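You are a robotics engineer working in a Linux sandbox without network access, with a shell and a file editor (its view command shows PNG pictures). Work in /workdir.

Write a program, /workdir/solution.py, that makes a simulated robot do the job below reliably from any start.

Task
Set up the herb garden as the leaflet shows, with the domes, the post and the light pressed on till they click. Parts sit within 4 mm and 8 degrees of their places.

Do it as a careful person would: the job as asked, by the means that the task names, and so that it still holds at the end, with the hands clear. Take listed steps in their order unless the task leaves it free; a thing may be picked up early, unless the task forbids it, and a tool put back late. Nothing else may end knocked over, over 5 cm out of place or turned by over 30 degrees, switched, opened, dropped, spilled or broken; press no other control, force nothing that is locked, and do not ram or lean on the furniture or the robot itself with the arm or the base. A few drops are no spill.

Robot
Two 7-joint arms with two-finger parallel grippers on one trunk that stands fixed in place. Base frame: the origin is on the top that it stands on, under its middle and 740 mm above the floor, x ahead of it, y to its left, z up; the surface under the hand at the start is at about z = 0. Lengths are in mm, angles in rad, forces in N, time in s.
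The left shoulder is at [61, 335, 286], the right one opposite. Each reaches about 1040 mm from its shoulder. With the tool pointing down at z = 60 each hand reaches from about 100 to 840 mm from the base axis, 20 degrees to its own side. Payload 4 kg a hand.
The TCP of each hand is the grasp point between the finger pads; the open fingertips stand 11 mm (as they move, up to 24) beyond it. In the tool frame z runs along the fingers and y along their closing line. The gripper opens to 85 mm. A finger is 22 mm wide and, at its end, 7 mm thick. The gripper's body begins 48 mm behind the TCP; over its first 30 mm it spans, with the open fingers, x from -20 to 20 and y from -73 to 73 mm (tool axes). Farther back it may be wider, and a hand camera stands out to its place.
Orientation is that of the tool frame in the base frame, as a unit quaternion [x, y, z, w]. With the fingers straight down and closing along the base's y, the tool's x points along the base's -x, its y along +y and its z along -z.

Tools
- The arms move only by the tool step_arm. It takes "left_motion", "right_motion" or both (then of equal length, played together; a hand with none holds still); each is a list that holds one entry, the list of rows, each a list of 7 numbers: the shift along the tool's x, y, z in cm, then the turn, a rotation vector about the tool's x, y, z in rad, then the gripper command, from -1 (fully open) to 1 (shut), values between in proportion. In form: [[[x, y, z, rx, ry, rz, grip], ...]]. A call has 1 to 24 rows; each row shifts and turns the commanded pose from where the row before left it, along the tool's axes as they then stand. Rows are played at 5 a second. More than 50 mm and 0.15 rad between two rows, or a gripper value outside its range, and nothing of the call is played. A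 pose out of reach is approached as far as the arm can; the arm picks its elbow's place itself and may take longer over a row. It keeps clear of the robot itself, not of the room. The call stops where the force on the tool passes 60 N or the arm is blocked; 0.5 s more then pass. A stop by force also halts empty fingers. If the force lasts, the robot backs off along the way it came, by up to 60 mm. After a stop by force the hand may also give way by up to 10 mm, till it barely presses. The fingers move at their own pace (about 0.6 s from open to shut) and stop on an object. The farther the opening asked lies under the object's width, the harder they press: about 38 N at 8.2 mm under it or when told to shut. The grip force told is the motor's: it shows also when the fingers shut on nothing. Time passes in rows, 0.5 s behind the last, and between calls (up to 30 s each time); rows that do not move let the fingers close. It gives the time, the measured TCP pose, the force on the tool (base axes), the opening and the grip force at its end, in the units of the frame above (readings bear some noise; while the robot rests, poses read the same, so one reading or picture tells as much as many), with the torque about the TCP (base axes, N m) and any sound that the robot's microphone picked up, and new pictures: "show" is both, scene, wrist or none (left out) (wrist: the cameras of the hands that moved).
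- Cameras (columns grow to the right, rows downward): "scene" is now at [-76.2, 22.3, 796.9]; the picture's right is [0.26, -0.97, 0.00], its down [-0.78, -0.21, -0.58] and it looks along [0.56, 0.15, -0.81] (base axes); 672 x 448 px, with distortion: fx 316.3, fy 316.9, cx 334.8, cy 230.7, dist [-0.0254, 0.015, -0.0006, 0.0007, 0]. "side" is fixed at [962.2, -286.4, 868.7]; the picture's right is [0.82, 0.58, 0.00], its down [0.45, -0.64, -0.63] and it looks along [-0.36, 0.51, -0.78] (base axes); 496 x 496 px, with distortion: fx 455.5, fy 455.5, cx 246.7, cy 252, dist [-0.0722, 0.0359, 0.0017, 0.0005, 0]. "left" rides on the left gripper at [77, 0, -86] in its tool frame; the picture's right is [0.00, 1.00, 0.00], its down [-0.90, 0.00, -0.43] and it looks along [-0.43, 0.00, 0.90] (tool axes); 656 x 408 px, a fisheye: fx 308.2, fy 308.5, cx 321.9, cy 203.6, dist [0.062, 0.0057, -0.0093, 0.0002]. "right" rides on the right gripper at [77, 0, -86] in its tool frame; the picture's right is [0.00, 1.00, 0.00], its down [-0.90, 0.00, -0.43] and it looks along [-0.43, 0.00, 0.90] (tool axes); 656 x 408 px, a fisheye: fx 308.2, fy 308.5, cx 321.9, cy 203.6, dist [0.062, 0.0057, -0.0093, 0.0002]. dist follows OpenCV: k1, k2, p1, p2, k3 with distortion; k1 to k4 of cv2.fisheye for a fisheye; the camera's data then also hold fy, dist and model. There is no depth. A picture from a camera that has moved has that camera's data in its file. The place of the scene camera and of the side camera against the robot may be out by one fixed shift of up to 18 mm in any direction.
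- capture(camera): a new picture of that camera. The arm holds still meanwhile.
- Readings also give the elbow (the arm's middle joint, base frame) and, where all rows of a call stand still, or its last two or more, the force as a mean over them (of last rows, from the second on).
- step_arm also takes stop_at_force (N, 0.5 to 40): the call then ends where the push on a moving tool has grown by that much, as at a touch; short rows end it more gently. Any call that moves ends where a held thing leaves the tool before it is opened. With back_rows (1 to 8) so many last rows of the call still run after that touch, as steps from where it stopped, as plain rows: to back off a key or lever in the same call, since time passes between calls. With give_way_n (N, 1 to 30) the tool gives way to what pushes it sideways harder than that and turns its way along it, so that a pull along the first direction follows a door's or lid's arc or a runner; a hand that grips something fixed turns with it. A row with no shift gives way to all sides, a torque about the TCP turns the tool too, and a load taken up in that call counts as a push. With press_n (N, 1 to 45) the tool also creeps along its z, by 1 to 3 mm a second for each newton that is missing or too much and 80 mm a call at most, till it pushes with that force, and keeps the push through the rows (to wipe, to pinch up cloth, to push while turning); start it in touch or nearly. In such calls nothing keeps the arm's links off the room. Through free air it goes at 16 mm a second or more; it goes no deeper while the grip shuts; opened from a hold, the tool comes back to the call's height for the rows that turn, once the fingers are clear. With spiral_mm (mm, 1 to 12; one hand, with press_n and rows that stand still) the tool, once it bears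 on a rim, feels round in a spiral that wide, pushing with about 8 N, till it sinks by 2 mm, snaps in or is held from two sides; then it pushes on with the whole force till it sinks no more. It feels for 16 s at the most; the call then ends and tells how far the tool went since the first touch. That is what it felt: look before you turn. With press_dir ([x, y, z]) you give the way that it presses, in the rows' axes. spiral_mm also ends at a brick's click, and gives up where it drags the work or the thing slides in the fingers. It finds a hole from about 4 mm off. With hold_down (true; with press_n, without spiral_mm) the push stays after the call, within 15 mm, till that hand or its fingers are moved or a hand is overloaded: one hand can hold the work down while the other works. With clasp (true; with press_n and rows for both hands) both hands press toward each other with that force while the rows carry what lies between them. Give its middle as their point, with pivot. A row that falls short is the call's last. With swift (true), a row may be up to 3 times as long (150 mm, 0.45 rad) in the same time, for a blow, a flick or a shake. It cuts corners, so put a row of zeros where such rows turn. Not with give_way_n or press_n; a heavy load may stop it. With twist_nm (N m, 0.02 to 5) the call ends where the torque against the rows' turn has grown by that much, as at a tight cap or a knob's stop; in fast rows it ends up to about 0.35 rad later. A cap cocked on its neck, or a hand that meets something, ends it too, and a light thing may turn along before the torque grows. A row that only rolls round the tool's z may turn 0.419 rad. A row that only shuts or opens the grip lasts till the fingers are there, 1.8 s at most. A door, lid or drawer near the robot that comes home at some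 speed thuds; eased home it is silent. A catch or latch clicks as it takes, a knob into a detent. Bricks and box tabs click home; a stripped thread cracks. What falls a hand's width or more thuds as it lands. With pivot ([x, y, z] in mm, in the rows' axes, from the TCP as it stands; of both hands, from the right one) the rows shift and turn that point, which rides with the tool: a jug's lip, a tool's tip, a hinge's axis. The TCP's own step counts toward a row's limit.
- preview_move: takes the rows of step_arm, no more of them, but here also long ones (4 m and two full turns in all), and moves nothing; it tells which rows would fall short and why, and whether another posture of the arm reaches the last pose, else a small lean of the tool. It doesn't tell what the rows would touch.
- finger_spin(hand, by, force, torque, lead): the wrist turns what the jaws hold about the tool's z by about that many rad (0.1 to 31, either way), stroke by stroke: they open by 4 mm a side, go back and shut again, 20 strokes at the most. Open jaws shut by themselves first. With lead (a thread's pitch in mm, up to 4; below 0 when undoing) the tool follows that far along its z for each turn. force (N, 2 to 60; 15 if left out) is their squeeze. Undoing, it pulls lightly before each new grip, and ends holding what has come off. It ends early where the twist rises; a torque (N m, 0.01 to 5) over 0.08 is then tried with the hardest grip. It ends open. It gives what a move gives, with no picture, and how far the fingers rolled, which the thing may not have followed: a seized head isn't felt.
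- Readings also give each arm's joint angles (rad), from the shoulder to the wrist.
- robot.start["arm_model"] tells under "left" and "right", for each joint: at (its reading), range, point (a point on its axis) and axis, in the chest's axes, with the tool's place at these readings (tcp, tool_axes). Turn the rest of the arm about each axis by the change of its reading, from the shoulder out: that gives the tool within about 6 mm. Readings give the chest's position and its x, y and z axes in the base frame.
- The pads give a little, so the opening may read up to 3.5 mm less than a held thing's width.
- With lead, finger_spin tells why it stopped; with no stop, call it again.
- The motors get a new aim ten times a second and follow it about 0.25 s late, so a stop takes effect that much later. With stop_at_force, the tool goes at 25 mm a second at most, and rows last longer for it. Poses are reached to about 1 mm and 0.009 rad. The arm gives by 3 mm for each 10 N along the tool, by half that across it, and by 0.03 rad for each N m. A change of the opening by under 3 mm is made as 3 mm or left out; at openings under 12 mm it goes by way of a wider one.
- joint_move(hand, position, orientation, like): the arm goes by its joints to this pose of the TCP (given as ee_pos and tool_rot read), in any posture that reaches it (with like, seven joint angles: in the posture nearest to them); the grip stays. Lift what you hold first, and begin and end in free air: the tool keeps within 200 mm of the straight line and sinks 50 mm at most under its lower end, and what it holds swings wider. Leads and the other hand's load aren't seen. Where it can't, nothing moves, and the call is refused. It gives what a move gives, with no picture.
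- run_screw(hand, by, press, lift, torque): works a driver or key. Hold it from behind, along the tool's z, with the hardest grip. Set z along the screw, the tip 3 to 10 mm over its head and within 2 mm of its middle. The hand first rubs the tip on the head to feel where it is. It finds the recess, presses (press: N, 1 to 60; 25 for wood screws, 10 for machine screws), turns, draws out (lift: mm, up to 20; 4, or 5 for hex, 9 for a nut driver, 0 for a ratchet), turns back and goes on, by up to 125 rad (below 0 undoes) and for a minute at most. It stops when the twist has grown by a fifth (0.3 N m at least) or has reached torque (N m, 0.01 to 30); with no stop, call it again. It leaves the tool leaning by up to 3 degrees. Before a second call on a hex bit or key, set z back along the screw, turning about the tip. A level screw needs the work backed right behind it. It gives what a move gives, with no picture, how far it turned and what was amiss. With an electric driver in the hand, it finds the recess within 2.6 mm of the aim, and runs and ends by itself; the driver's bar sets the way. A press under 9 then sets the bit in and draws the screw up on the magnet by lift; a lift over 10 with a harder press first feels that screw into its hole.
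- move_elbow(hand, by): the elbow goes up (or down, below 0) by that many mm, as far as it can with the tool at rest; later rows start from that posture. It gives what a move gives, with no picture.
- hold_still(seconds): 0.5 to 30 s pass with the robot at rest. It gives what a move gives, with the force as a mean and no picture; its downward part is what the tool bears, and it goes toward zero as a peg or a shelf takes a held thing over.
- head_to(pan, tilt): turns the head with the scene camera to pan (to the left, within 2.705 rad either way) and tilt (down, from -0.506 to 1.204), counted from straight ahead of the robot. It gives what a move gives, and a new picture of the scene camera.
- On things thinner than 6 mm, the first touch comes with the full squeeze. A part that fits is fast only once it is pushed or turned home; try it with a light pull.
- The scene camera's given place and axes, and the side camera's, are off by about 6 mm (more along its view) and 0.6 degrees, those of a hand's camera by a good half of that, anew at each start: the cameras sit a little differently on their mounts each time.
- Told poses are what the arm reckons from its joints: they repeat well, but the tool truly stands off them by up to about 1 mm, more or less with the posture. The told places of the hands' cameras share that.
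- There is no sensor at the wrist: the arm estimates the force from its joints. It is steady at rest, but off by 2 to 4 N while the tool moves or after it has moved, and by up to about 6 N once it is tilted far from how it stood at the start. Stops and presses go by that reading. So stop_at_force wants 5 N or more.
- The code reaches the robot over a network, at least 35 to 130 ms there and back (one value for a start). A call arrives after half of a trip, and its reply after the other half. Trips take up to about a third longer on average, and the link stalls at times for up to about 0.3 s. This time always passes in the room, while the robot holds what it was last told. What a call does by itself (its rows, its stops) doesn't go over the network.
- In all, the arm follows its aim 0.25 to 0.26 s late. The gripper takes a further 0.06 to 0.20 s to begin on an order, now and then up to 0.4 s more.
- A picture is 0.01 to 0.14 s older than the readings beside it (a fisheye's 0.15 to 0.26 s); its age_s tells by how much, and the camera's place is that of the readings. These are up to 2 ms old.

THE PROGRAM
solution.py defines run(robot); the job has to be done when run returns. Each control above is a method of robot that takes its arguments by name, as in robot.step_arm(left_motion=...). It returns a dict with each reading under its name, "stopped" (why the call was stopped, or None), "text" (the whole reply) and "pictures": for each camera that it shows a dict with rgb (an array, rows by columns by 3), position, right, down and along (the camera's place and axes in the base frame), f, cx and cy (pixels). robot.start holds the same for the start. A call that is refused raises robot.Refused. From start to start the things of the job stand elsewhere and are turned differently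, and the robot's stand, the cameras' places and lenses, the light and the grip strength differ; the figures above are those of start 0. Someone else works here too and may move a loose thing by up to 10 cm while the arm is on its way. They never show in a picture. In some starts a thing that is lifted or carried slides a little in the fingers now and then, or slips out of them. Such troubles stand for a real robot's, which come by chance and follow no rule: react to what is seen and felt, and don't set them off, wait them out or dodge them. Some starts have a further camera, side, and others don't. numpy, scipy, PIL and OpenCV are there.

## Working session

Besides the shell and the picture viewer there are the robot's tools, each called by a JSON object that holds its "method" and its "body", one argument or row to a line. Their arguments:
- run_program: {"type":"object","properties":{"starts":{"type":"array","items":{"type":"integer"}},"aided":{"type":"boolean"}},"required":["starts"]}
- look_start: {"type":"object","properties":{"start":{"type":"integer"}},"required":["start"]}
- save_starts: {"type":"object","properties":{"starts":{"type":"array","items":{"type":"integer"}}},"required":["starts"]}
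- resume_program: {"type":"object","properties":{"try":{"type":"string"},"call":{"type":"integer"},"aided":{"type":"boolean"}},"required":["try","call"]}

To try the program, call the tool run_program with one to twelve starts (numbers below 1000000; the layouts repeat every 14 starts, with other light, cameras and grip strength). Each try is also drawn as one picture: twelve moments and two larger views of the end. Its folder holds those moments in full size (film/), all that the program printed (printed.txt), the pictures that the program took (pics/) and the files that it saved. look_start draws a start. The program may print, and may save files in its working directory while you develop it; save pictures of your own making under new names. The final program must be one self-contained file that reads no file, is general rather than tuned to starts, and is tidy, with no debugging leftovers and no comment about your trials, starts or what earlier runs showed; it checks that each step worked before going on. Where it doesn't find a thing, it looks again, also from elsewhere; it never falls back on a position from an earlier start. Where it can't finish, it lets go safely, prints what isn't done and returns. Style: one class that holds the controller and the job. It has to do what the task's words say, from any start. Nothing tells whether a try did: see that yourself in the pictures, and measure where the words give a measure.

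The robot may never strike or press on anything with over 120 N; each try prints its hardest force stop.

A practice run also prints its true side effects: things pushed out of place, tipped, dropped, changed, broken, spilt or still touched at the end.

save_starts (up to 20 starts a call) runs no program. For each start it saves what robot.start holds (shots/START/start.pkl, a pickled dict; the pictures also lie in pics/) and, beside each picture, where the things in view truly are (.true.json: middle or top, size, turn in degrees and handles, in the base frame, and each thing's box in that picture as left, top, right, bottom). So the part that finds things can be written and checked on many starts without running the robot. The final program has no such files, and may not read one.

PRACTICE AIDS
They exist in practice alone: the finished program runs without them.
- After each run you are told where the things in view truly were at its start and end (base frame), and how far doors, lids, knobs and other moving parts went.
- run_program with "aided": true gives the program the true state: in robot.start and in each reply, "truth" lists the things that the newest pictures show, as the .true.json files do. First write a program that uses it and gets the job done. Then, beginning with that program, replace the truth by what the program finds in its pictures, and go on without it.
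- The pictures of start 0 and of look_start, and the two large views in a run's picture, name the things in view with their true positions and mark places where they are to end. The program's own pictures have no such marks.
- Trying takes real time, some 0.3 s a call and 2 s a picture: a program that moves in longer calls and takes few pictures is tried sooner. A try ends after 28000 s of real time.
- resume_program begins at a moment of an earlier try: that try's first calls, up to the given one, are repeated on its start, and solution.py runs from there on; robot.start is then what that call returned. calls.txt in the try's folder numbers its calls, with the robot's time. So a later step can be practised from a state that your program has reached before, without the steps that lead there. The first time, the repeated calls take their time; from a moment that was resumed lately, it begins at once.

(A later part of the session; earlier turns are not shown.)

{"method": "run_program", "body": {
  "starts": [160,161,162,163,164,165,166]
}}

```text
start 160: the program ran to its end; ended at 879 s after 538 calls; force stops 0; side effects: none; picture: runs/061_start160/film.png
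truly, at the start (base frame, mm): herb garden tank middle [586.0, 164.0, 39.0], turned -80.0 degrees; grow deck middle [791.0, 199.0, 22.0], turned 76.0 degrees; grow basket middle [453.0, 327.0, 19.0], turned 38.0 degrees; peat plug middle [212.0, 332.0, 38.0], turned -5.0 degrees; grow basket middle [364.0, 207.0, 36.0], turned 178.0 degrees; peat plug middle [218.0, 281.0, 38.0], turned 135.0 degrees; grow basket middle [456.0, 119.0, 20.0], turned -126.0 degrees; peat plug middle [343.0, 142.0, 38.0], turned -16.0 degrees; grow dome middle [275.0, 368.0, 22.0], turned -148.0 degrees; grow dome middle [225.0, 212.0, 25.0], turned 178.0 degrees; grow dome middle [222.0, 122.0, 25.0], turned 178.0 degrees; lamp post middle [167.0, 213.0, 24.0], turned -2.0 degrees; grow light middle [990.0, 143.0, 21.0], turned -74.0 degrees; herb garden leaflet middle [574.0, -103.0, 133.0], turned 179.0 degrees; herb garden parts board middle [270.0, 210.0, 12.0], turned 178.0 degrees
truly, at the end (base frame, mm): herb garden tank middle [586.0, 164.0, 39.0], turned -80.0 degrees; grow deck middle [571.0, 160.0, 84.0], turned -80.0 degrees; grow basket middle [555.0, 244.0, 69.0], turned -37.0 degrees; peat plug middle [570.0, 160.0, 74.0], turned -99.0 degrees; grow basket middle [571.0, 159.0, 69.0], turned 155.0 degrees; peat plug middle [556.0, 243.0, 74.0], turned 100.0 degrees; grow basket middle [587.0, 76.0, 69.0], turned -145.0 degrees; peat plug middle [586.0, 75.0, 74.0], turned 20.0 degrees; grow dome middle [587.0, 76.0, 101.0], turned 99.0 degrees; grow dome middle [571.0, 159.0, 101.0], turned 117.0 degrees; grow dome middle [555.0, 244.0, 101.0], turned 150.0 degrees; lamp post middle [642.0, 174.0, 150.0], turned -79.0 degrees; grow light middle [601.0, 166.0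, 242.0], turned -80.0 degrees; herb garden leaflet middle [574.0, -103.0, 133.0], turned 179.0 degrees
Setback: the deck doesn't go in
Setback: stopped in row 4 (left hand): the held thing left the tool; the commanded pose is now the measured one
The herb garden is set up.

start 161: the program ran to its end; ended at 763 s after 499 calls; force stops 0; side effects: none; picture: runs/061_start161/film.png
truly, at the start (base frame, mm): herb garden tank middle [591.0, 218.0, 39.0], turned 99.0 degrees; grow deck middle [812.0, 189.0, 22.0], turned -78.0 degrees; grow basket middle [384.0, 300.0, 36.0], turned 100.0 degrees; peat plug middle [231.0, 289.0, 38.0], turned -8.0 degrees; grow basket middle [394.0, 222.0, 36.0], turned 141.0 degrees; peat plug middle [305.0, 197.0, 38.0], turned 175.0 degrees; grow basket middle [371.0, 145.0, 36.0], turned 170.0 degrees; peat plug middle [316.0, 362.0, 28.0], turned -108.0 degrees; grow dome middle [194.0, 365.0, 23.0], turned 137.0 degrees; grow dome middle [235.0, 176.0, 25.0], turned -77.0 degrees; grow dome middle [145.0, 59.0, 20.0], turned 104.0 degrees; lamp post middle [180.0, 209.0, 24.0], turned -5.0 degrees; grow light middle [1012.0, 204.0, 23.0], turned 132.0 degrees; herb garden leaflet middle [517.0, -100.0, 133.0], turned 178.0 degrees; herb garden parts board middle [283.0, 199.0, 12.0], turned 175.0 degrees
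truly, at the end (base frame, mm): herb garden tank middle [591.0, 218.0, 39.0], turned 99.0 degrees; grow deck middle [606.0, 220.0, 84.0], turned -81.0 degrees; grow basket middle [593.0, 304.0, 69.0], turned 60.0 degrees; peat plug middle [606.0, 220.0, 74.0], turned -87.0 degrees; grow basket middle [606.0, 219.0, 69.0], turned 112.0 degrees; peat plug middle [619.0, 135.0, 74.0], turned 178.0 degrees; grow basket middle [619.0, 137.0, 69.0], turned 156.0 degrees; peat plug middle [593.0, 305.0, 74.0], turned -137.0 degrees; grow dome middle [606.0, 219.0, 101.0], turned 5.0 degrees; grow dome middle [593.0, 304.0, 101.0], turned 42.0 degrees; grow dome middle [619.0, 137.0, 101.0], turned 123.0 degrees; lamp post middle [535.0, 209.0, 150.0], turned 99.0 degrees; grow light middle [576.0, 215.0, 242.0], turned 98.0 degrees; herb garden leaflet middle [517.0, -100.0, 133.0], turned 178.0 degrees
Setback: no spot to set the light down
The herb garden is set up.

start 162: the program ran to its end; ended at 665 s after 458 calls; force stops 0; side effects: none; picture: runs/061_start162/film.png
truly, at the start (base frame, mm): herb garden tank middle [558.0, 177.0, 39.0], turned -83.0 degrees; grow deck middle [821.0, 218.0, 22.0], turned -91.0 degrees; grow basket middle [352.0, 302.0, 36.0], turned 71.0 degrees; peat plug middle [187.0, 364.0, 28.0], turned -5.0 degrees; grow basket middle [369.0, 202.0, 36.0], turned -180.0 degrees; peat plug middle [297.0, 202.0, 38.0], turned -180.0 degrees; grow basket middle [394.0, 104.0, 36.0], turned -120.0 degrees; peat plug middle [327.0, 120.0, 38.0], turned 179.0 degrees; grow dome middle [248.0, 329.0, 25.0], turned 20.0 degrees; grow dome middle [229.0, 202.0, 25.0], turned -180.0 degrees; grow dome middle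 [229.0, 112.0, 25.0], turned -180.0 degrees; lamp post middle [171.0, 202.0, 24.0], turned 0.0 degrees; grow light middle [1027.0, 222.0, 21.0], turned -165.0 degrees; herb garden leaflet middle [587.0, -88.0, 133.0], turned -178.0 degrees; herb garden parts board middle [275.0, 202.0, 12.0], turned -180.0 degrees
truly, at the end (base frame, mm): herb garden tank middle [558.0, 177.0, 39.0], turned -83.0 degrees; grow deck middle [542.0, 175.0, 84.0], turned -83.0 degrees; grow basket middle [531.0, 259.0, 69.0], turned 27.0 degrees; peat plug middle [544.0, 175.0, 74.0], turned 69.0 degrees; grow basket middle [554.0, 89.0, 69.0], turned 157.0 degrees; peat plug middle [554.0, 88.0, 74.0], turned 144.0 degrees; grow basket middle [543.0, 175.0, 69.0], turned -131.0 degrees; peat plug middle [531.0, 258.0, 74.0], turned -153.0 degrees; grow dome middle [531.0, 259.0, 101.0], turned -58.0 degrees; grow dome middle [543.0, 175.0, 101.0], turned 131.0 degrees; grow dome middle [554.0, 89.0, 101.0], turned 148.0 degrees; lamp post middle [614.0, 184.0, 150.0], turned -83.0 degrees; grow light middle [572.0, 179.0, 242.0], turned -83.0 degrees; herb garden leaflet middle [587.0, -88.0, 133.0], turned -178.0 degrees
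The herb garden is set up.

start 163: the program ran to its end; ended at 709 s after 473 calls; force stops 0; side effects: none; picture: runs/061_start163/film.png
truly, at the start (base frame, mm): herb garden tank middle [571.0, 224.0, 39.0], turned -55.0 degrees; grow deck middle [802.0, 230.0, 22.0], turned -92.0 degrees; grow basket middle [325.0, 310.0, 36.0], turned -65.0 degrees; peat plug middle [230.0, 282.0, 38.0], turned -177.0 degrees; grow basket middle [362.0, 196.0, 36.0], turned -180.0 degrees; peat plug middle [290.0, 195.0, 38.0], turned -180.0 degrees; grow basket middle [363.0, 106.0, 36.0], turned -180.0 degrees; peat plug middle [155.0, 59.0, 38.0], turned 43.0 degrees; grow dome middle [213.0, 359.0, 21.0], turned 127.0 degrees; grow dome middle [222.0, 195.0, 25.0], turned -180.0 degrees; grow dome middle [223.0, 105.0, 25.0], turned -180.0 degrees; lamp post middle [164.0, 194.0, 24.0], turned 0.0 degrees; grow light middle [1013.0, 240.0, 21.0], turned -99.0 degrees; herb garden leaflet middle [487.0, -90.0, 133.0], turned 175.0 degrees; herb garden parts board middle [268.0, 195.0, 12.0], turned -180.0 degrees
truly, at the end (base frame, mm): herb garden tank middle [571.0, 224.0, 39.0], turned -55.0 degrees; grow deck middle [558.0, 214.0, 84.0], turned -55.0 degrees; grow basket middle [509.0, 285.0, 69.0], turned -92.0 degrees; peat plug middle [510.0, 285.0, 74.0], turned 148.0 degrees; grow basket middle [558.0, 215.0, 69.0], turned -177.0 degrees; peat plug middle [606.0, 144.0, 74.0], turned 145.0 degrees; grow basket middle [607.0, 145.0, 69.0], turned -165.0 degrees; grow dome middle [509.0, 285.0, 101.0], turned 16.0 degrees; grow dome middle [558.0, 215.0, 101.0], turned 145.0 degrees; grow dome middle [607.0, 145.0, 101.0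], turned 176.0 degrees; lamp post middle [618.0, 256.0, 150.0], turned -55.0 degrees; grow light middle [584.0, 231.0, 242.0], turned -55.0 degrees; herb garden leaflet middle [487.0, -90.0, 133.0], turned 175.0 degrees
Setback: stopped in row 4 (left hand): the arm was blocked; the commanded pose is now the measured one
The herb garden is set up.

start 164: the program ran to its end; ended at 695 s after 462 calls; force stops 0; side effects: none; picture: runs/061_start164/film.png
truly, at the start (base frame, mm): herb garden tank middle [526.0, 233.0, 39.0], turned 90.0 degrees; grow deck middle [753.0, 180.0, 22.0], turned -76.0 degrees; grow basket middle [377.0, 320.0, 36.0], turned -39.0 degrees; peat plug middle [276.0, 316.0, 38.0], turned -166.0 degrees; grow basket middle [351.0, 194.0, 36.0], turned 178.0 degrees; peat plug middle [351.0, 246.0, 38.0], turned -92.0 degrees; grow basket middle [348.0, 104.0, 36.0], turned 178.0 degrees; peat plug middle [276.0, 107.0, 38.0], turned 178.0 degrees; grow dome middle [215.0, 364.0, 21.0], turned -68.0 degrees; grow dome middle [212.0, 199.0, 25.0], turned 178.0 degrees; grow dome middle [208.0, 109.0, 25.0], turned 178.0 degrees; lamp post middle [154.0, 202.0, 24.0], turned -2.0 degrees; grow light middle [940.0, 276.0, 21.0], turned -26.0 degrees; herb garden parts board middle [258.0, 198.0, 12.0], turned 178.0 degrees; herb garden leaflet middle [642.0, -105.0, 133.0], turned -178.0 degrees
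truly, at the end (base frame, mm): herb garden tank middle [526.0, 233.0, 39.0], turned 90.0 degrees; grow deck middle [542.0, 233.0, 84.0], turned -90.0 degrees; grow basket middle [542.0, 320.0, 69.0], turned -93.0 degrees; peat plug middle [542.0, 148.0, 74.0], turned -108.0 degrees; grow basket middle [542.0, 234.0, 69.0], turned 167.0 degrees; peat plug middle [541.0, 319.0, 74.0], turned -73.0 degrees; grow basket middle [541.0, 148.0, 69.0], turned 149.0 degrees; peat plug middle [541.0, 235.0, 74.0], turned -142.0 degrees; grow dome middle [541.0, 148.0, 101.0], turned 155.0 degrees; grow dome middle [542.0, 234.0, 101.0], turned 121.0 degrees; grow dome middle [542.0, 320.0, 101.0], turned 139.0 degrees; lamp post middle [469.0, 233.0, 150.0], turned 90.0 degrees; grow light middle [511.0, 233.0, 242.0], turned 89.0 degrees; herb garden leaflet middle [642.0, -105.0, 133.0], turned -178.0 degrees
The herb garden is set up.

start 165: the program ran to its end; ended at 1146 s after 673 calls; force stops 0; side effects: none; picture: runs/061_start165/film.png
truly, at the start (base frame, mm): herb garden tank middle [607.0, 170.0, 39.0], turned 87.0 degrees; grow deck middle [800.0, 183.0, 22.0], turned 86.0 degrees; grow basket middle [300.0, 376.0, 19.0], turned 139.0 degrees; peat plug middle [158.0, 323.0, 38.0], turned 15.0 degrees; grow basket middle [396.0, 220.0, 36.0], turned -14.0 degrees; peat plug middle [221.0, 174.0, 38.0], turned 26.0 degrees; grow basket middle [393.0, 139.0, 36.0], turned 78.0 degrees; peat plug middle [302.0, 103.0, 38.0], turned -179.0 degrees; grow dome middle [229.0, 281.0, 25.0], turned -179.0 degrees; grow dome middle [401.0, 348.0, 20.0], turned 24.0 degrees; grow dome middle [234.0, 101.0, 25.0], turned -179.0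 degrees; lamp post middle [174.0, 190.0, 24.0], turned 1.0 degrees; grow light middle [1018.0, 181.0, 19.0], turned -28.0 degrees; herb garden leaflet middle [619.0, -96.0, 133.0], turned -176.0 degrees; herb garden parts board middle [278.0, 193.0, 12.0], turned -179.0 degrees
truly, at the end (base frame, mm): herb garden tank middle [570.0, 250.0, 39.0], turned 89.0 degrees; grow deck middle [586.0, 249.0, 84.0], turned 89.0 degrees; grow basket middle [584.0, 163.0, 69.0], turned -57.0 degrees; peat plug middle [585.0, 248.0, 74.0], turned 130.0 degrees; grow basket middle [589.0, 333.0, 69.0], turned 59.0 degrees; peat plug middle [589.0, 334.0, 74.0], turned 92.0 degrees; grow basket middle [586.0, 249.0, 69.0], turned 49.0 degrees; peat plug middle [585.0, 163.0, 74.0], turned 136.0 degrees; grow dome middle [589.0, 333.0, 101.0], turned -84.0 degrees; grow dome middle [584.0, 163.0, 101.0], turned -92.0 degrees; grow dome middle [586.0, 249.0, 101.0], turned 140.0 degrees; lamp post middle [514.0, 251.0, 150.0], turned 89.0 degrees; grow light middle [556.0, 250.0, 242.0], turned 89.0 degrees; herb garden leaflet middle [619.0, -96.0, 133.0], turned -176.0 degrees
Setback: the deck doesn't go in
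Setback: the tank has been moved
Setback: the deck doesn't go in
Setback: the deck slipped out
Setback: stopped in row 5 (left hand): the held thing left the tool; the commanded pose is now the measured one
The herb garden is set up.

start 166: the program ran to its end; ended at 720 s after 463 calls; force stops 0; side effects: none; picture: runs/061_start166/film.png
truly, at the start (base frame, mm): herb garden tank middle [575.0, 172.0, 39.0], turned -180.0 degrees; grow deck middle [807.0, 215.0, 22.0], turned -95.0 degrees; grow basket middle [360.0, 273.0, 36.0], turned 73.0 degrees; peat plug middle [435.0, 376.0, 12.0], turned 139.0 degrees; grow basket middle [369.0, 202.0, 36.0], turned -180.0 degrees; peat plug middle [297.0, 202.0, 38.0], turned -180.0 degrees; grow basket middle [393.0, 109.0, 36.0], turned -13.0 degrees; peat plug middle [297.0, 112.0, 38.0], turned -180.0 degrees; grow dome middle [248.0, 349.0, 25.0], turned 89.0 degrees; grow dome middle [160.0, 44.0, 21.0], turned -162.0 degrees; grow dome middle [229.0, 112.0, 25.0], turned -180.0 degrees; lamp post middle [171.0, 202.0, 24.0], turned 0.0 degrees; grow light middle [1024.0, 210.0, 21.0], turned -168.0 degrees; herb garden leaflet middle [599.0, -94.0, 133.0], turned -178.0 degrees; herb garden parts board middle [275.0, 202.0, 12.0], turned -180.0 degrees
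truly, at the end (base frame, mm): herb garden tank middle [575.0, 172.0, 39.0], turned -180.0 degrees; grow deck middle [574.0, 188.0, 84.0], turned -180.0 degrees; grow basket middle [489.0, 189.0, 69.0], turned 64.0 degrees; peat plug middle [661.0, 188.0, 74.0], turned 11.0 degrees; grow basket middle [660.0, 189.0, 69.0], turned -168.0 degrees; peat plug middle [490.0, 188.0, 74.0], turned -171.0 degrees; grow basket middle [575.0, 189.0, 69.0], turned 12.0 degrees; peat plug middle [576.0, 189.0, 74.0], turned -144.0 degrees; grow dome middle [489.0, 189.0, 101.0], turned 124.0 degrees; grow dome middle [575.0, 189.0, 101.0], turned -65.0 degrees; grow dome middle [660.0, 189.0, 101.0], turned -129.0 degrees; lamp post middle [575.0, 115.0, 150.0], turned -180.0 degrees; grow light middle [575.0, 157.0, 242.0], turned -180.0 degrees; herb garden leaflet middle [599.0, -94.0, 133.0], turned -178.0 degrees
Setback: the arm fell short of its pose
Setback: the arm fell short of its pose
The herb garden is set up.
```

View /workdir/runs/061_start165/film.png

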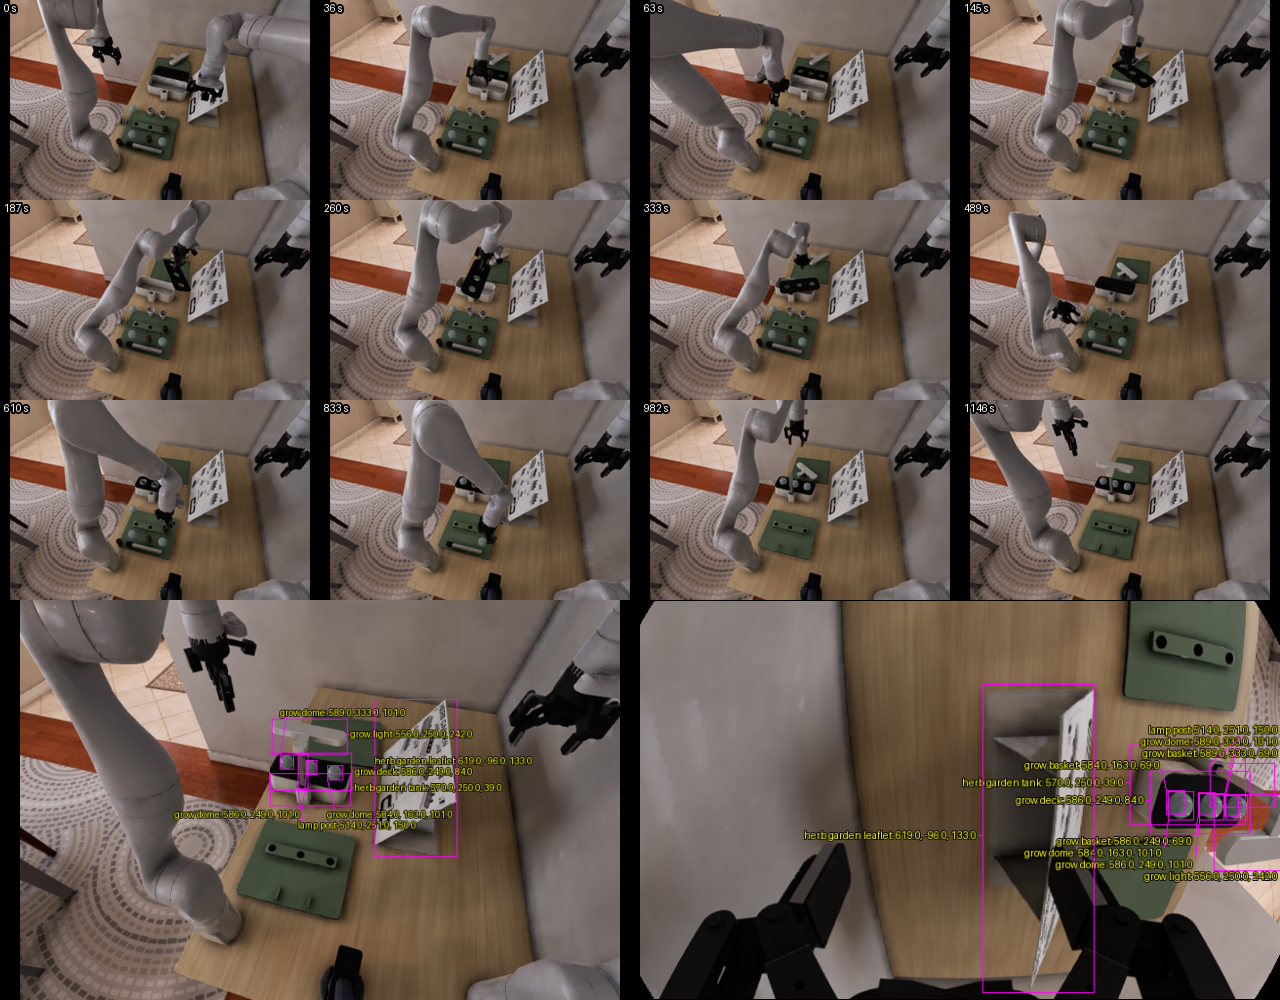

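```bash
cd /workdir && ls runs/061_start165 runs/061_start165/pics | head -50; sed -n 28,120p runs/061_start165/calls.txt | tr '\n' ';' | cut -c1-3000
```

```text
runs/061_start165:
calls.txt
film
film.png
pics
printed.txt
solution.py

runs/061_start165/pics:
000_left.json
000_left.png
000_right.json
000_right.png
000_scene.json
000_scene.png
000_side.json
000_side.png
009_left.json
009_left.png
013_left.json
013_left.png
017_left.json
017_left.png
022_left.json
022_left.png
026_left.json
026_left.png
030_left.json
030_left.png
033_left.json
033_left.png
037_left.json
037_left.png
040_left.json
040_left.png
044_left.json
044_left.png
047_left.json
047_left.png
051_left.json
051_left.png
055_left.json
055_left.png
058_left.json
058_left.png
068_left.json
068_left.png
071_left.json
071_left.png
086_left.json
28 49.5 s hold_still;29 49.6 s capture;30 52.2 s step_arm;31 53.3 s hold_still;32 53.4 s capture;33 55.9 s step_arm;34 56.9 s hold_still;35 57.0 s capture;36 59.3 s step_arm;37 60.4 s hold_still;38 60.5 s capture;39 63.1 s step_arm;40 64.2 s hold_still;41 64.3 s capture;42 98.7 s step_arm;43 99.7 s hold_still;44 99.8 s capture;45 101.8 s step_arm;46 102.8 s hold_still;47 102.9 s capture;48 104.4 s step_arm;49 105.2 s step_arm;50 106.0 s step_arm;51 106.8 s step_arm;52 108.2 s step_arm;53 109.6 s step_arm;54 110.7 s hold_still;55 110.8 s capture;56 113.6 s step_arm;57 114.7 s hold_still;58 114.8 s capture;59 115.9 s step_arm;60 117.4 s step_arm;61 119.6 s step_arm;62 136.4 s step_arm;63 137.8 s step_arm;64 139.0 s step_arm;65 140.6 s hold_still;66 141.4 s step_arm;67 142.6 s step_arm;68 144.7 s step_arm;69 145.8 s hold_still;70 145.9 s capture;71 151.0 s step_arm;72 152.1 s hold_still;73 152.2 s capture;74 157.2 s step_arm;75 160.4 s step_arm;76 161.5 s hold_still;77 161.6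 s capture;78 163.3 s hold_still;79 164.1 s step_arm;80 165.1 s step_arm;81 166.8 s step_arm;82 167.9 s hold_still;83 168.0 s capture;84 173.1 s step_arm;85 174.7 s step_arm;86 175.7 s hold_still;87 175.8 s capture;88 178.7 s step_arm;89 179.8 s hold_still;90 179.9 s capture;91 185.0 s step_arm;92 186.6 s step_arm;93 187.6 s hold_still;94 187.7 s capture;95 192.7 s step_arm;96 193.8 s hold_still;97 193.9 s capture;98 197.4 s step_arm;99 198.5 s hold_still;100 198.6 s capture;101 202.5 s step_arm;102 203.6 s hold_still;103 203.7 s capture;104 208.8 s step_arm;105 210.6 s step_arm;106 211.7 s hold_still;107 211.8 s capture;108 214.8 s step_arm;109 215.9 s hold_still;110 216.0 s capture;111 219.3 s step_arm;112 220.4 s hold_still;113 220.5 s capture;114 222.8 s step_arm;115 223.9 s hold_still;116 224.0 s capture;117 228.9 s step_arm;118 229.9 s hold_still;119 230.0 s capture;120 233.1 s step_arm;
```

```bash
cd /workdir && python - <<'E'
import cv2,glob,numpy as np
fs=sorted(glob.glob('runs/061_start165/pics/*_left.png'))[1:]
sel=fs[11:23]
ims=[]
for f in sel:
    im=cv2.imread(f); im=cv2.resize(im,None,fx=.65,fy=.65); cv2.putText(im,f[-12:-9],(5,20),0,.6,(0,255,255),2); ims.append(im)
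cv2.imwrite('/tmp/m.png',np.vstack([np.hstack(ims[i:i+3]) for i in range(0,12,3)]))
E
```

```text
(no output)
```

View /tmp/m.png

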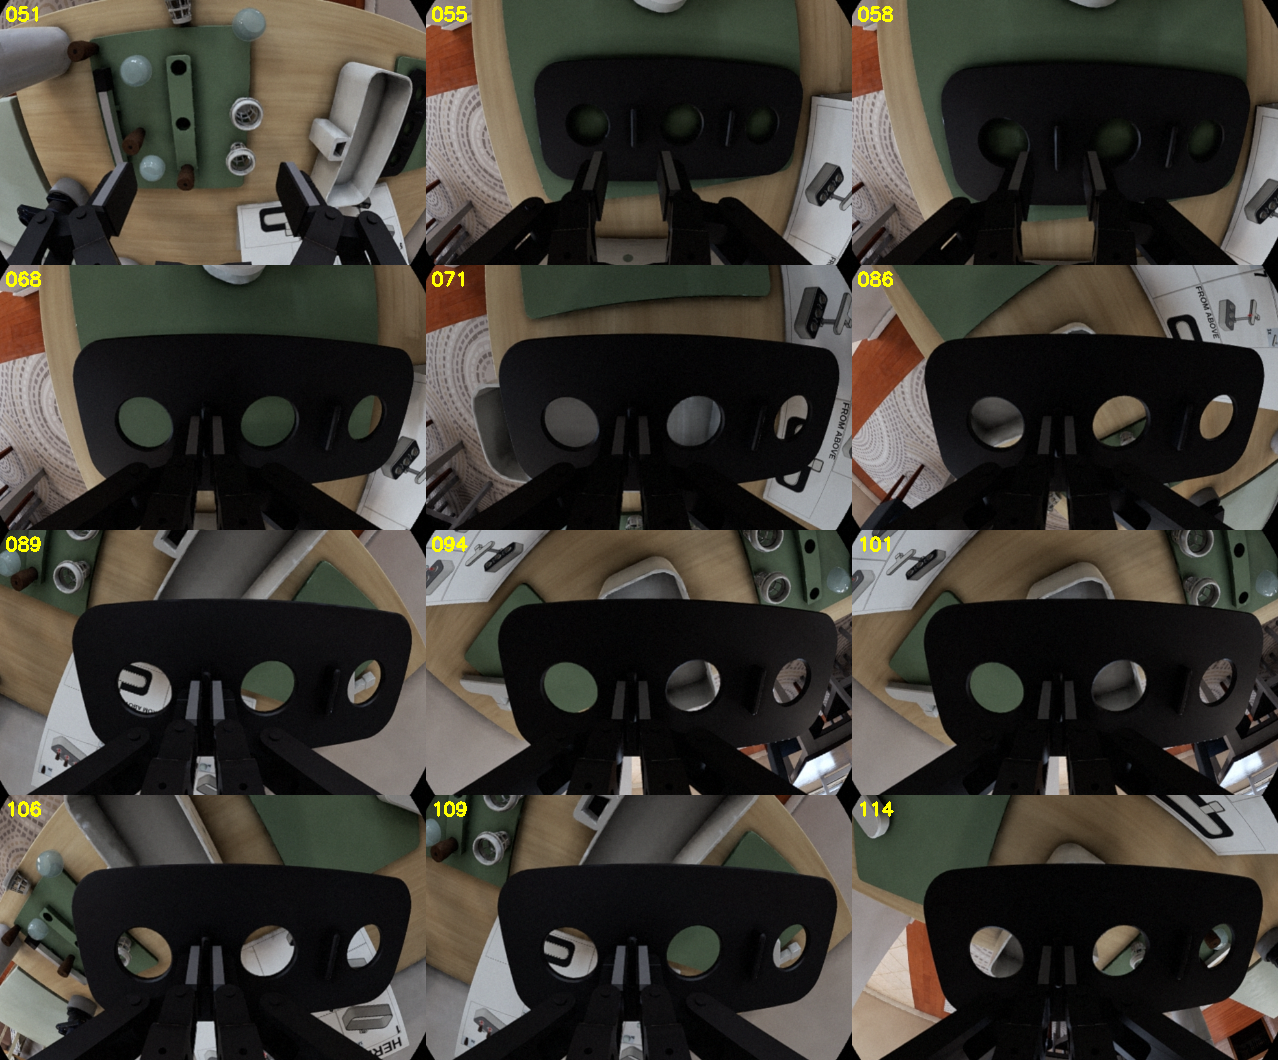

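```bash
cd /workdir && python - <<'E'
import cv2,glob,numpy as np
fs=sorted(glob.glob('runs/061_start165/pics/*_left.png'))[1:]
print(len(fs),[f[-12:-9] for f in fs[22:60]])
sel=fs[28:52]
ims=[]
for f in sel:
    im=cv2.imread(f); im=cv2.resize(im,None,fx=.49,fy=.49); cv2.putText(im,f[-12:-9],(5,20),0,.6,(0,255,255),2); ims.append(im)
cv2.imwrite('/tmp/m.png',np.vstack([np.hstack(ims[i:i+4]) for i in range(0,24,4)]))
E
cat dev/src/d1_look.py
```

```text
160 ['114', '117', '121', '124', '129', '132', '136', '139', '142', '146', '149', '152', '156', '159', '163', '167', '172', '185', '191', '195', '200', '207', '211', '214', '217', '222', '225', '230', '233', '241', '245', '248', '252', '256', '259', '262', '267', '272']

    # ------------------------------------------------------------ taking pictures

    def look(self):
        self.wait(0.5)
        if self.held:
            self.held.pose = self.tool() @ self.held.in_hand
        picture = self.listen(self.robot.capture(camera="left"))["pictures"]["left"]
        self.note_bias(picture)
        return self.make_view(picture, self.tool(), self.width())

    def look_from(self, tools):
        """Views from those of the tool poses that the arm gets to."""
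        views = []
        for tool in tools:
            try:
                self.travel(tool)
            except Setback:
                self.rise()
            views.append(self.look())
            if self.held:
                views[-1].clear *= shadow(views[-1], self.held.kind.solids, self.held.pose, 5) == 0
        return views

    def vantages(self, point, count, away=170.0):
        """Tool poses from which the camera sees a point from sides as different as can be."""
        heading, tilt = (grid.ravel() for grid in np.meshgrid(np.arange(0, 360, 30), [-15, 0, 20, 40, 55]))
        tools = np.concatenate([pointing(*point, heading, tilt) @ shift(z=-away - more) for more in (0, 70, 140)])
        joints, miss = self.solve(tools)
        things, eyes = self.hazards(), apply(tools, [CAMERA])[:, 0]
        cost = (self.strain(joints, miss) + self.crossing(joints) + np.linalg.norm(eyes - point, axis=1) / 30
                + np.tile(tilt, 3) / 15)
        points = self.moving_points(0.0, 40.0, 85.0)
        room = np.min([self.room(shift(z=up) @ tools, points, things) for up in (0, 40, 80, 120)], 0)
        cost[(room < 20) | (self.arm_room(joints, things) < 15)] = np.inf
        for thing in self.obstacles():
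            if min(distance(body, apply(inverse(thing.pose), [point]), 15.0)[0] for body in thing.kind.solids) > 10:
                cost += 15 * np.array([blocked(eye, [point], thing.kind.solids, thing.pose)[0] for eye in eyes])
        ways, chosen, at = unit(eyes - point), [], self.joints()
        while len(chosen) < count and np.isfinite(cost).any():
            chosen.append(np.argmin(cost + 1.5 * np.abs(joints - at).max(1)))
            cost = cost + 25 * np.exp((ways @ ways[chosen[-1]] - 1) / 0.15)
            at = joints[chosen[-1]]
        return tools[chosen]

    def make_view(self, picture, tool, width):
        told = motion(picture["position"], rotvec(np.c_[picture["right"], picture["down"], picture["along"]]))
        lens = Record(centre=np.array([picture["cx"], picture["cy"]]), focal=np.array([picture["f"], picture["fy"]]),
                      curve=np.r_[picture["dist"][::-1], 1.0])
        view = Record(told=told, lens=lens, tool=tool, width=width, plain=picture["rgb"])
        self.develop(view)
        return view

    def develop(self, view):
        """Balances a view's colours, and marks the pixels that neither the fingers nor the lens's rim hide."""
        view.camera = view.told @ self.mount
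        view.image = cv2.GaussianBlur((view.plain * self.gain).astype(np.float32), (0, 0), 0.6)
        view.shares = colour_shares(view.image)
        rows, columns = view.image.shape[:2]
        across, down = np.meshgrid(np.arange(columns), np.arange(rows))
        aside = np.abs(across - view.lens.centre[0])
        inside = (np.hypot(aside, down - view.lens.centre[1]) < 0.525 * columns) & ((down < 0.9 * rows) | (aside < 35))
        fingers = shadow(view, finger_solids(view.width), view.tool, 3 if self.calibrated else 12)
        view.clear = (inside & (fingers == 0)).astype(np.float32)

    def balance(self, views):
        """Sets the colour gains by the table's wood."""
        floor = np.stack(np.meshgrid(np.arange(150, 1000, 10), np.arange(-20, 380, 10), 0), -1).reshape(-1, 3)
        colours = np.vstack([sample(view.image, pixels)[sample(view.clear, pixels) > 0.99]
                             for view in views for pixels in [project(view, floor)]]) / self.gain + 1
        tints = np.log(colours[:, ::2] / colours[:, 1:2])
        tint = np.array([0.22, -0.3])
        for reach in (0.2, 0.15, 0.1, 0.08, 0.08, 0.08):
            wood = (np.linalg.norm(tints - tint, axis=1) < reach) & (colours[:, 1] > np.median(colours[:, 1]) * 0.7)
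            tint = np.median(tints[wood], 0)
        self.gain = np.exp([0.12 - tint[0], 0, -0.23 - tint[1]]) * 110 / np.median(colours[wood, 1])
```

View /tmp/m.png

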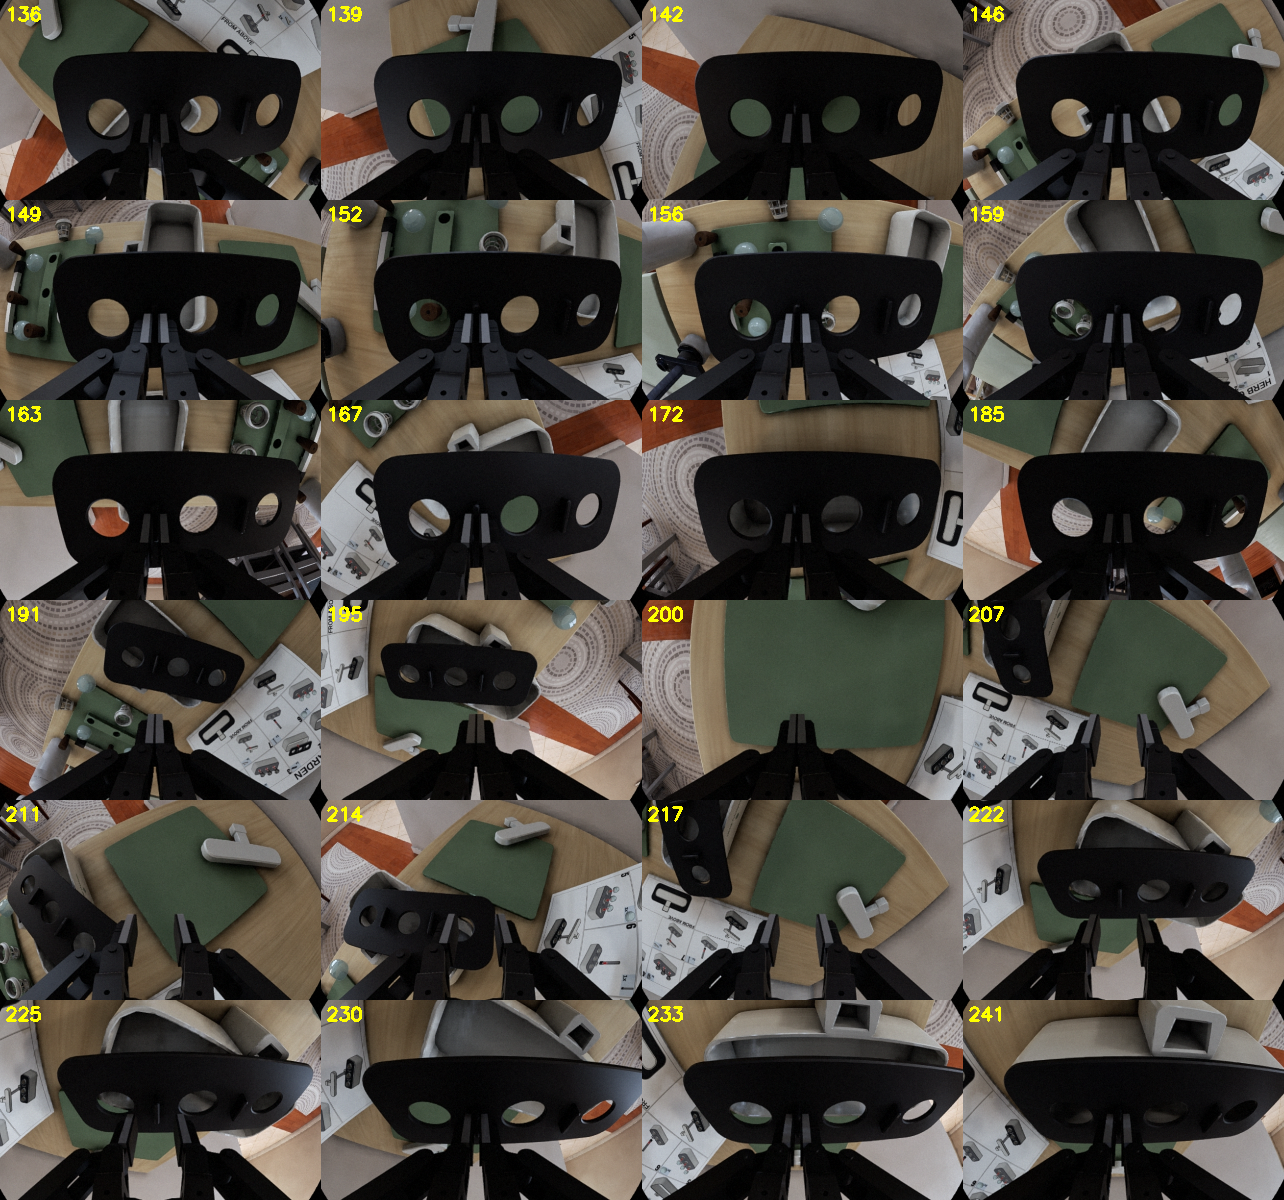

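```bash
cd /workdir && for d in runs/04[6-9]* runs/05[04]* runs/061*; do [ -f $d/printed.txt ] && grep -h Setback $d/printed.txt; done | cut -c1-70 | sed 's/row [0-9]*/row N/' | sort | uniq -c | sort -rn; ls -d runs/04[6-9]* runs/05[04]* runs/061* | wc -l; grep -l "deck doesn't" runs/0[456]*/printed.txt; sed -n '/def fit(/,$p' dev/src/d2_fit.py | head -80
```

```text
     16 Setback: stopped in row N (left hand): the held thing left the tool; t
      6 Setback: stopped in row N (left hand): the held thing left the tool; 
      6 Setback: stopped in row N (left hand): the arm was blocked; the comman
      5 Setback: moved: basket
      4 Setback: the arm fell short of its pose
      3 Setback: the deck doesn't go in
      3 Setback: moved: dome
      2 Setback: the fingers missed the light
      2 Setback: the basket slipped out
      2 Setback: no spot to set the light down
      1 Setback: the tank has been moved
      1 Setback: the deck slipped out
      1 Setback: the arm doesn't get to its pose
52
runs/040_start101/printed.txt
runs/061_start160/printed.txt
runs/061_start165/printed.txt
    def fit(self, things, views, spreads, reaches, frames=None, mount=False):
        """Moves the things, and with `mount` the camera on the hand, till their edges meet those in the views.

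        `spreads` tell how far each thing is expected to shift (mm) and turn (degrees) along the axes of its frame.
        Things that share a single spread move as one body.
        """
        def leverage(found, frame):
            pull = found.pull @ frame[:3, :3]
            return np.c_[pull, np.cross(apply(inverse(frame), found.points), pull)]

        frames = frames or [shift(*apply(thing.pose, [thing.kind.middle])[0]) for thing in things]
        numbers = np.minimum(np.arange(len(things)), len(spreads) - 1)
        starts = [thing.pose for thing in things]
        scale = np.r_[1.0, 1.0, 1.0, np.radians([1, 1, 1])]
        prior = np.diag(1 / (np.vstack([spreads, MOUNT_SPREAD]) * scale).ravel() ** 2)
        state = np.zeros((len(spreads) + 1, 6))
        mounted = self.mount
        for reach in reaches:
            slopes, offsets, weights, widths = [np.empty((0, state.size))], [[]], [[]], [[]]
            for number, thing in zip(numbers, things):
                for view in views:
                    found = self.match_edges(view, thing, reach)
                    if found:
                        block = np.zeros((len(found.index),) + state.shape)
                        block[:, number] = leverage(found, frames[number])
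                        if mount:
                            block[:, -1] = -leverage(found, view.camera)
                        slopes.append(block.reshape(len(block), -1))
                        offsets.append(found.offset)
                        weights.append(found.strength * found.length)
                        widths.append(found.span)
            slopes, offsets, weights, widths = map(np.concatenate, (slopes, offsets, weights, widths))
            step = np.zeros(state.size)
            for share in (1.0, 0.6, 0.4, 0.3, 0.3):
                width = np.maximum(share * widths, 0.7)
                weighted = slopes.T * weights / (1 + ((offsets - slopes @ step) / width) ** 2) ** 2 / (0.6 + width) ** 2
                step = np.linalg.solve(weighted @ slopes + prior, weighted @ offsets - prior @ state.ravel())
            state += step.reshape(state.shape)
            moves = motion(state[:, :3], state[:, 3:])
            for number, thing, start in zip(numbers, things, starts):
                thing.pose = frames[number] @ moves[number] @ inverse(frames[number]) @ start
            if mount:
                self.mount = mounted @ moves[-1]
                for view in views:
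                    view.camera = view.told @ self.mount

    def agreement(self, things, views):
        """From 0 to 1, how well the views bear out the things' outlines and colours, and how much they show."""
        met = shown = 0.0
        for thing, view in product(things, views):
            found = self.match_edges(view, thing, 2.5)
            if found:
                weight = found.length * np.where(found.outline, 1.0, 0.45)
                close = np.exp(-(found.offset / found.span) ** 2)
                full = 0.42 if thing.kind is POST and lean(thing.pose) < 30 else 0.6  # upright, it mirrors the table
                met += (weight * close * np.minimum(found.strength / full, 1)).sum()
                shown += weight.sum()
        return met / (shown + 1), shown
```

```bash
cd /workdir && python - <<'E'
import cv2,glob,numpy as np
fs=sorted(glob.glob('runs/061_start160/pics/*_left.png'))[1:]
sel=fs[12:24]
ims=[]
for f in sel:
    im=cv2.imread(f); im=cv2.resize(im,None,fx=.65,fy=.65); cv2.putText(im,f[-12:-9],(5,20),0,.6,(0,255,255),2); ims.append(im)
cv2.imwrite('/tmp/m.png',np.vstack([np.hstack(ims[i:i+3]) for i in range(0,12,3)]))
E
sed -n 42,110p runs/061_start160/calls.txt | tr '\n' ';'; grep -h -A8 "INSERT deck" runs/046_start118/log.txt runs/048_start132/log.txt | cut -c1-200
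```

```text
42 93.1 s capture;43 95.1 s step_arm;44 96.2 s hold_still;45 96.3 s capture;46 97.9 s step_arm;47 99.3 s step_arm;48 100.8 s step_arm;49 101.9 s hold_still;50 102.0 s capture;51 105.2 s step_arm;52 106.3 s hold_still;53 106.5 s capture;54 107.9 s step_arm;55 109.4 s step_arm;56 111.6 s step_arm;57 113.1 s step_arm;58 114.5 s step_arm;59 116.1 s hold_still;60 116.9 s step_arm;61 118.2 s step_arm;62 121.0 s step_arm;63 122.1 s hold_still;64 122.2 s capture;65 127.3 s step_arm;66 128.4 s hold_still;67 128.5 s capture;68 131.4 s step_arm;69 132.6 s hold_still;70 132.7 s capture;71 135.1 s step_arm;72 136.2 s hold_still;73 136.3 s capture;74 137.5 s step_arm;75 138.3 s step_arm;76 139.8 s step_arm;77 141.2 s step_arm;78 142.3 s hold_still;79 142.4 s capture;80 143.9 s step_arm;81 145.5 s step_arm;82 146.7 s hold_still;83 146.8 s capture;84 149.2 s step_arm;85 150.3 s hold_still;86 150.4 s capture;87 155.6 s step_arm;88 158.0 s step_arm;89 159.1 s hold_still;90 159.2 s capture;91 163.5 s step_arm;92 164.6 s hold_still;93 164.7 s capture;94 172.5 s step_arm;95 173.5 s step_arm;96 174.6 s hold_still;97 174.8 s capture;98 176.7 s step_arm;99 177.9 s hold_still;100 178.0 s capture;101 179.5 s step_arm;102 180.5 s step_arm;103 181.3 s step_arm;104 182.2 s step_arm;105 184.1 s step_arm;106 186.2 s step_arm;107 187.4 s hold_still;108 187.5 s capture;109 196.3 s step_arm;110 197.9 s step_arm; 118.1 INSERT deck 0 lean 8 head 10
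 122.8   in hand v15 agree 0.85/141 w 4.8 [ 0.4 -0.   0.3] [ 0.2 -0.   0.2] deck at [571.5 163.  117.5] tilt 0.2 yaw -79.9
 122.8   follow v15 True agree 0.80->0.83/83 moved [ 0.7 -0.4  0. ] 0.1 garden
 126.6      {'stop_at_force': 7} off [ 0.9 -0.7  3.7] F [ 0.6  0.8 -2.3] w 4.8 stopped in row 4 (left hand): the force on the tool changed by as much as was asked; the c 
 128.8      {'press_n': 10} off [ 0.2 -0.8  1.1] F [-3.8  1.3  7.2] w 4.8  
 130.2      {'press_n': 3} off [ 0.2 -0.9  1.1] F [-2.   1.   1.7] w 4.8  
 131.4   follow v16 True agree 0.77->0.78/86 moved [ 0.1 -0.5 -0.1] 0.1 garden
 136.0   follow v17 True agree 0.68->0.78/33 moved [-0.4 -0.3  0. ] 0.1 garden
 136.0   follow v17 True agree 0.81->0.84/125 moved [ 0.4 -0.4 -0.6] 0.3 deck at [571.4 161.4  83. ] tilt 0.3 yaw -80.0
--
 109.0 INSERT deck 0 lean 8 head 10
 113.4   in hand v15 agree 0.85/140 w 4.8 [-0.  -0.1 -0. ] [0.3 0.1 0. ] deck at [571.3 162.8 117.7] tilt 0.4 yaw -79.9
 113.4   follow v15 True agree 0.81->0.82/83 moved [ 0.2 -0.5 -0. ] 0.1 garden
 117.9      {'stop_at_force': 7} off [-0.2 -0.7  0.4] F [ 0.6  4.  -0.3] w 4.8 stopped in row 4 (left hand): the force on the tool changed by as much as was asked; the c 
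 119.3      {'press_n': 3} off [-0.2 -0.7  0.4] F [1.6 2.4 2.1] w 4.8  
 120.3   follow v16 True agree 0.78->0.79/89 moved [-0.  -0.7 -0. ] 0.0 garden
 124.7   follow v17 True agree 0.67->0.77/33 moved [-0.4 -0.4  0.1] 0.0 garden
 124.7   follow v17 True agree 0.81->0.84/125 moved [ 0.6 -0.1 -0.5] 0.3 deck at [571.6 160.7  83.1] tilt 0.3 yaw -79.8
 138.7   follow v20 True agree 0.77->0.79/533 moved [ 0.8  0.  -0. ] 0.1 tank at [588. 164.  39.] tilt 0.0 yaw -79.8
```

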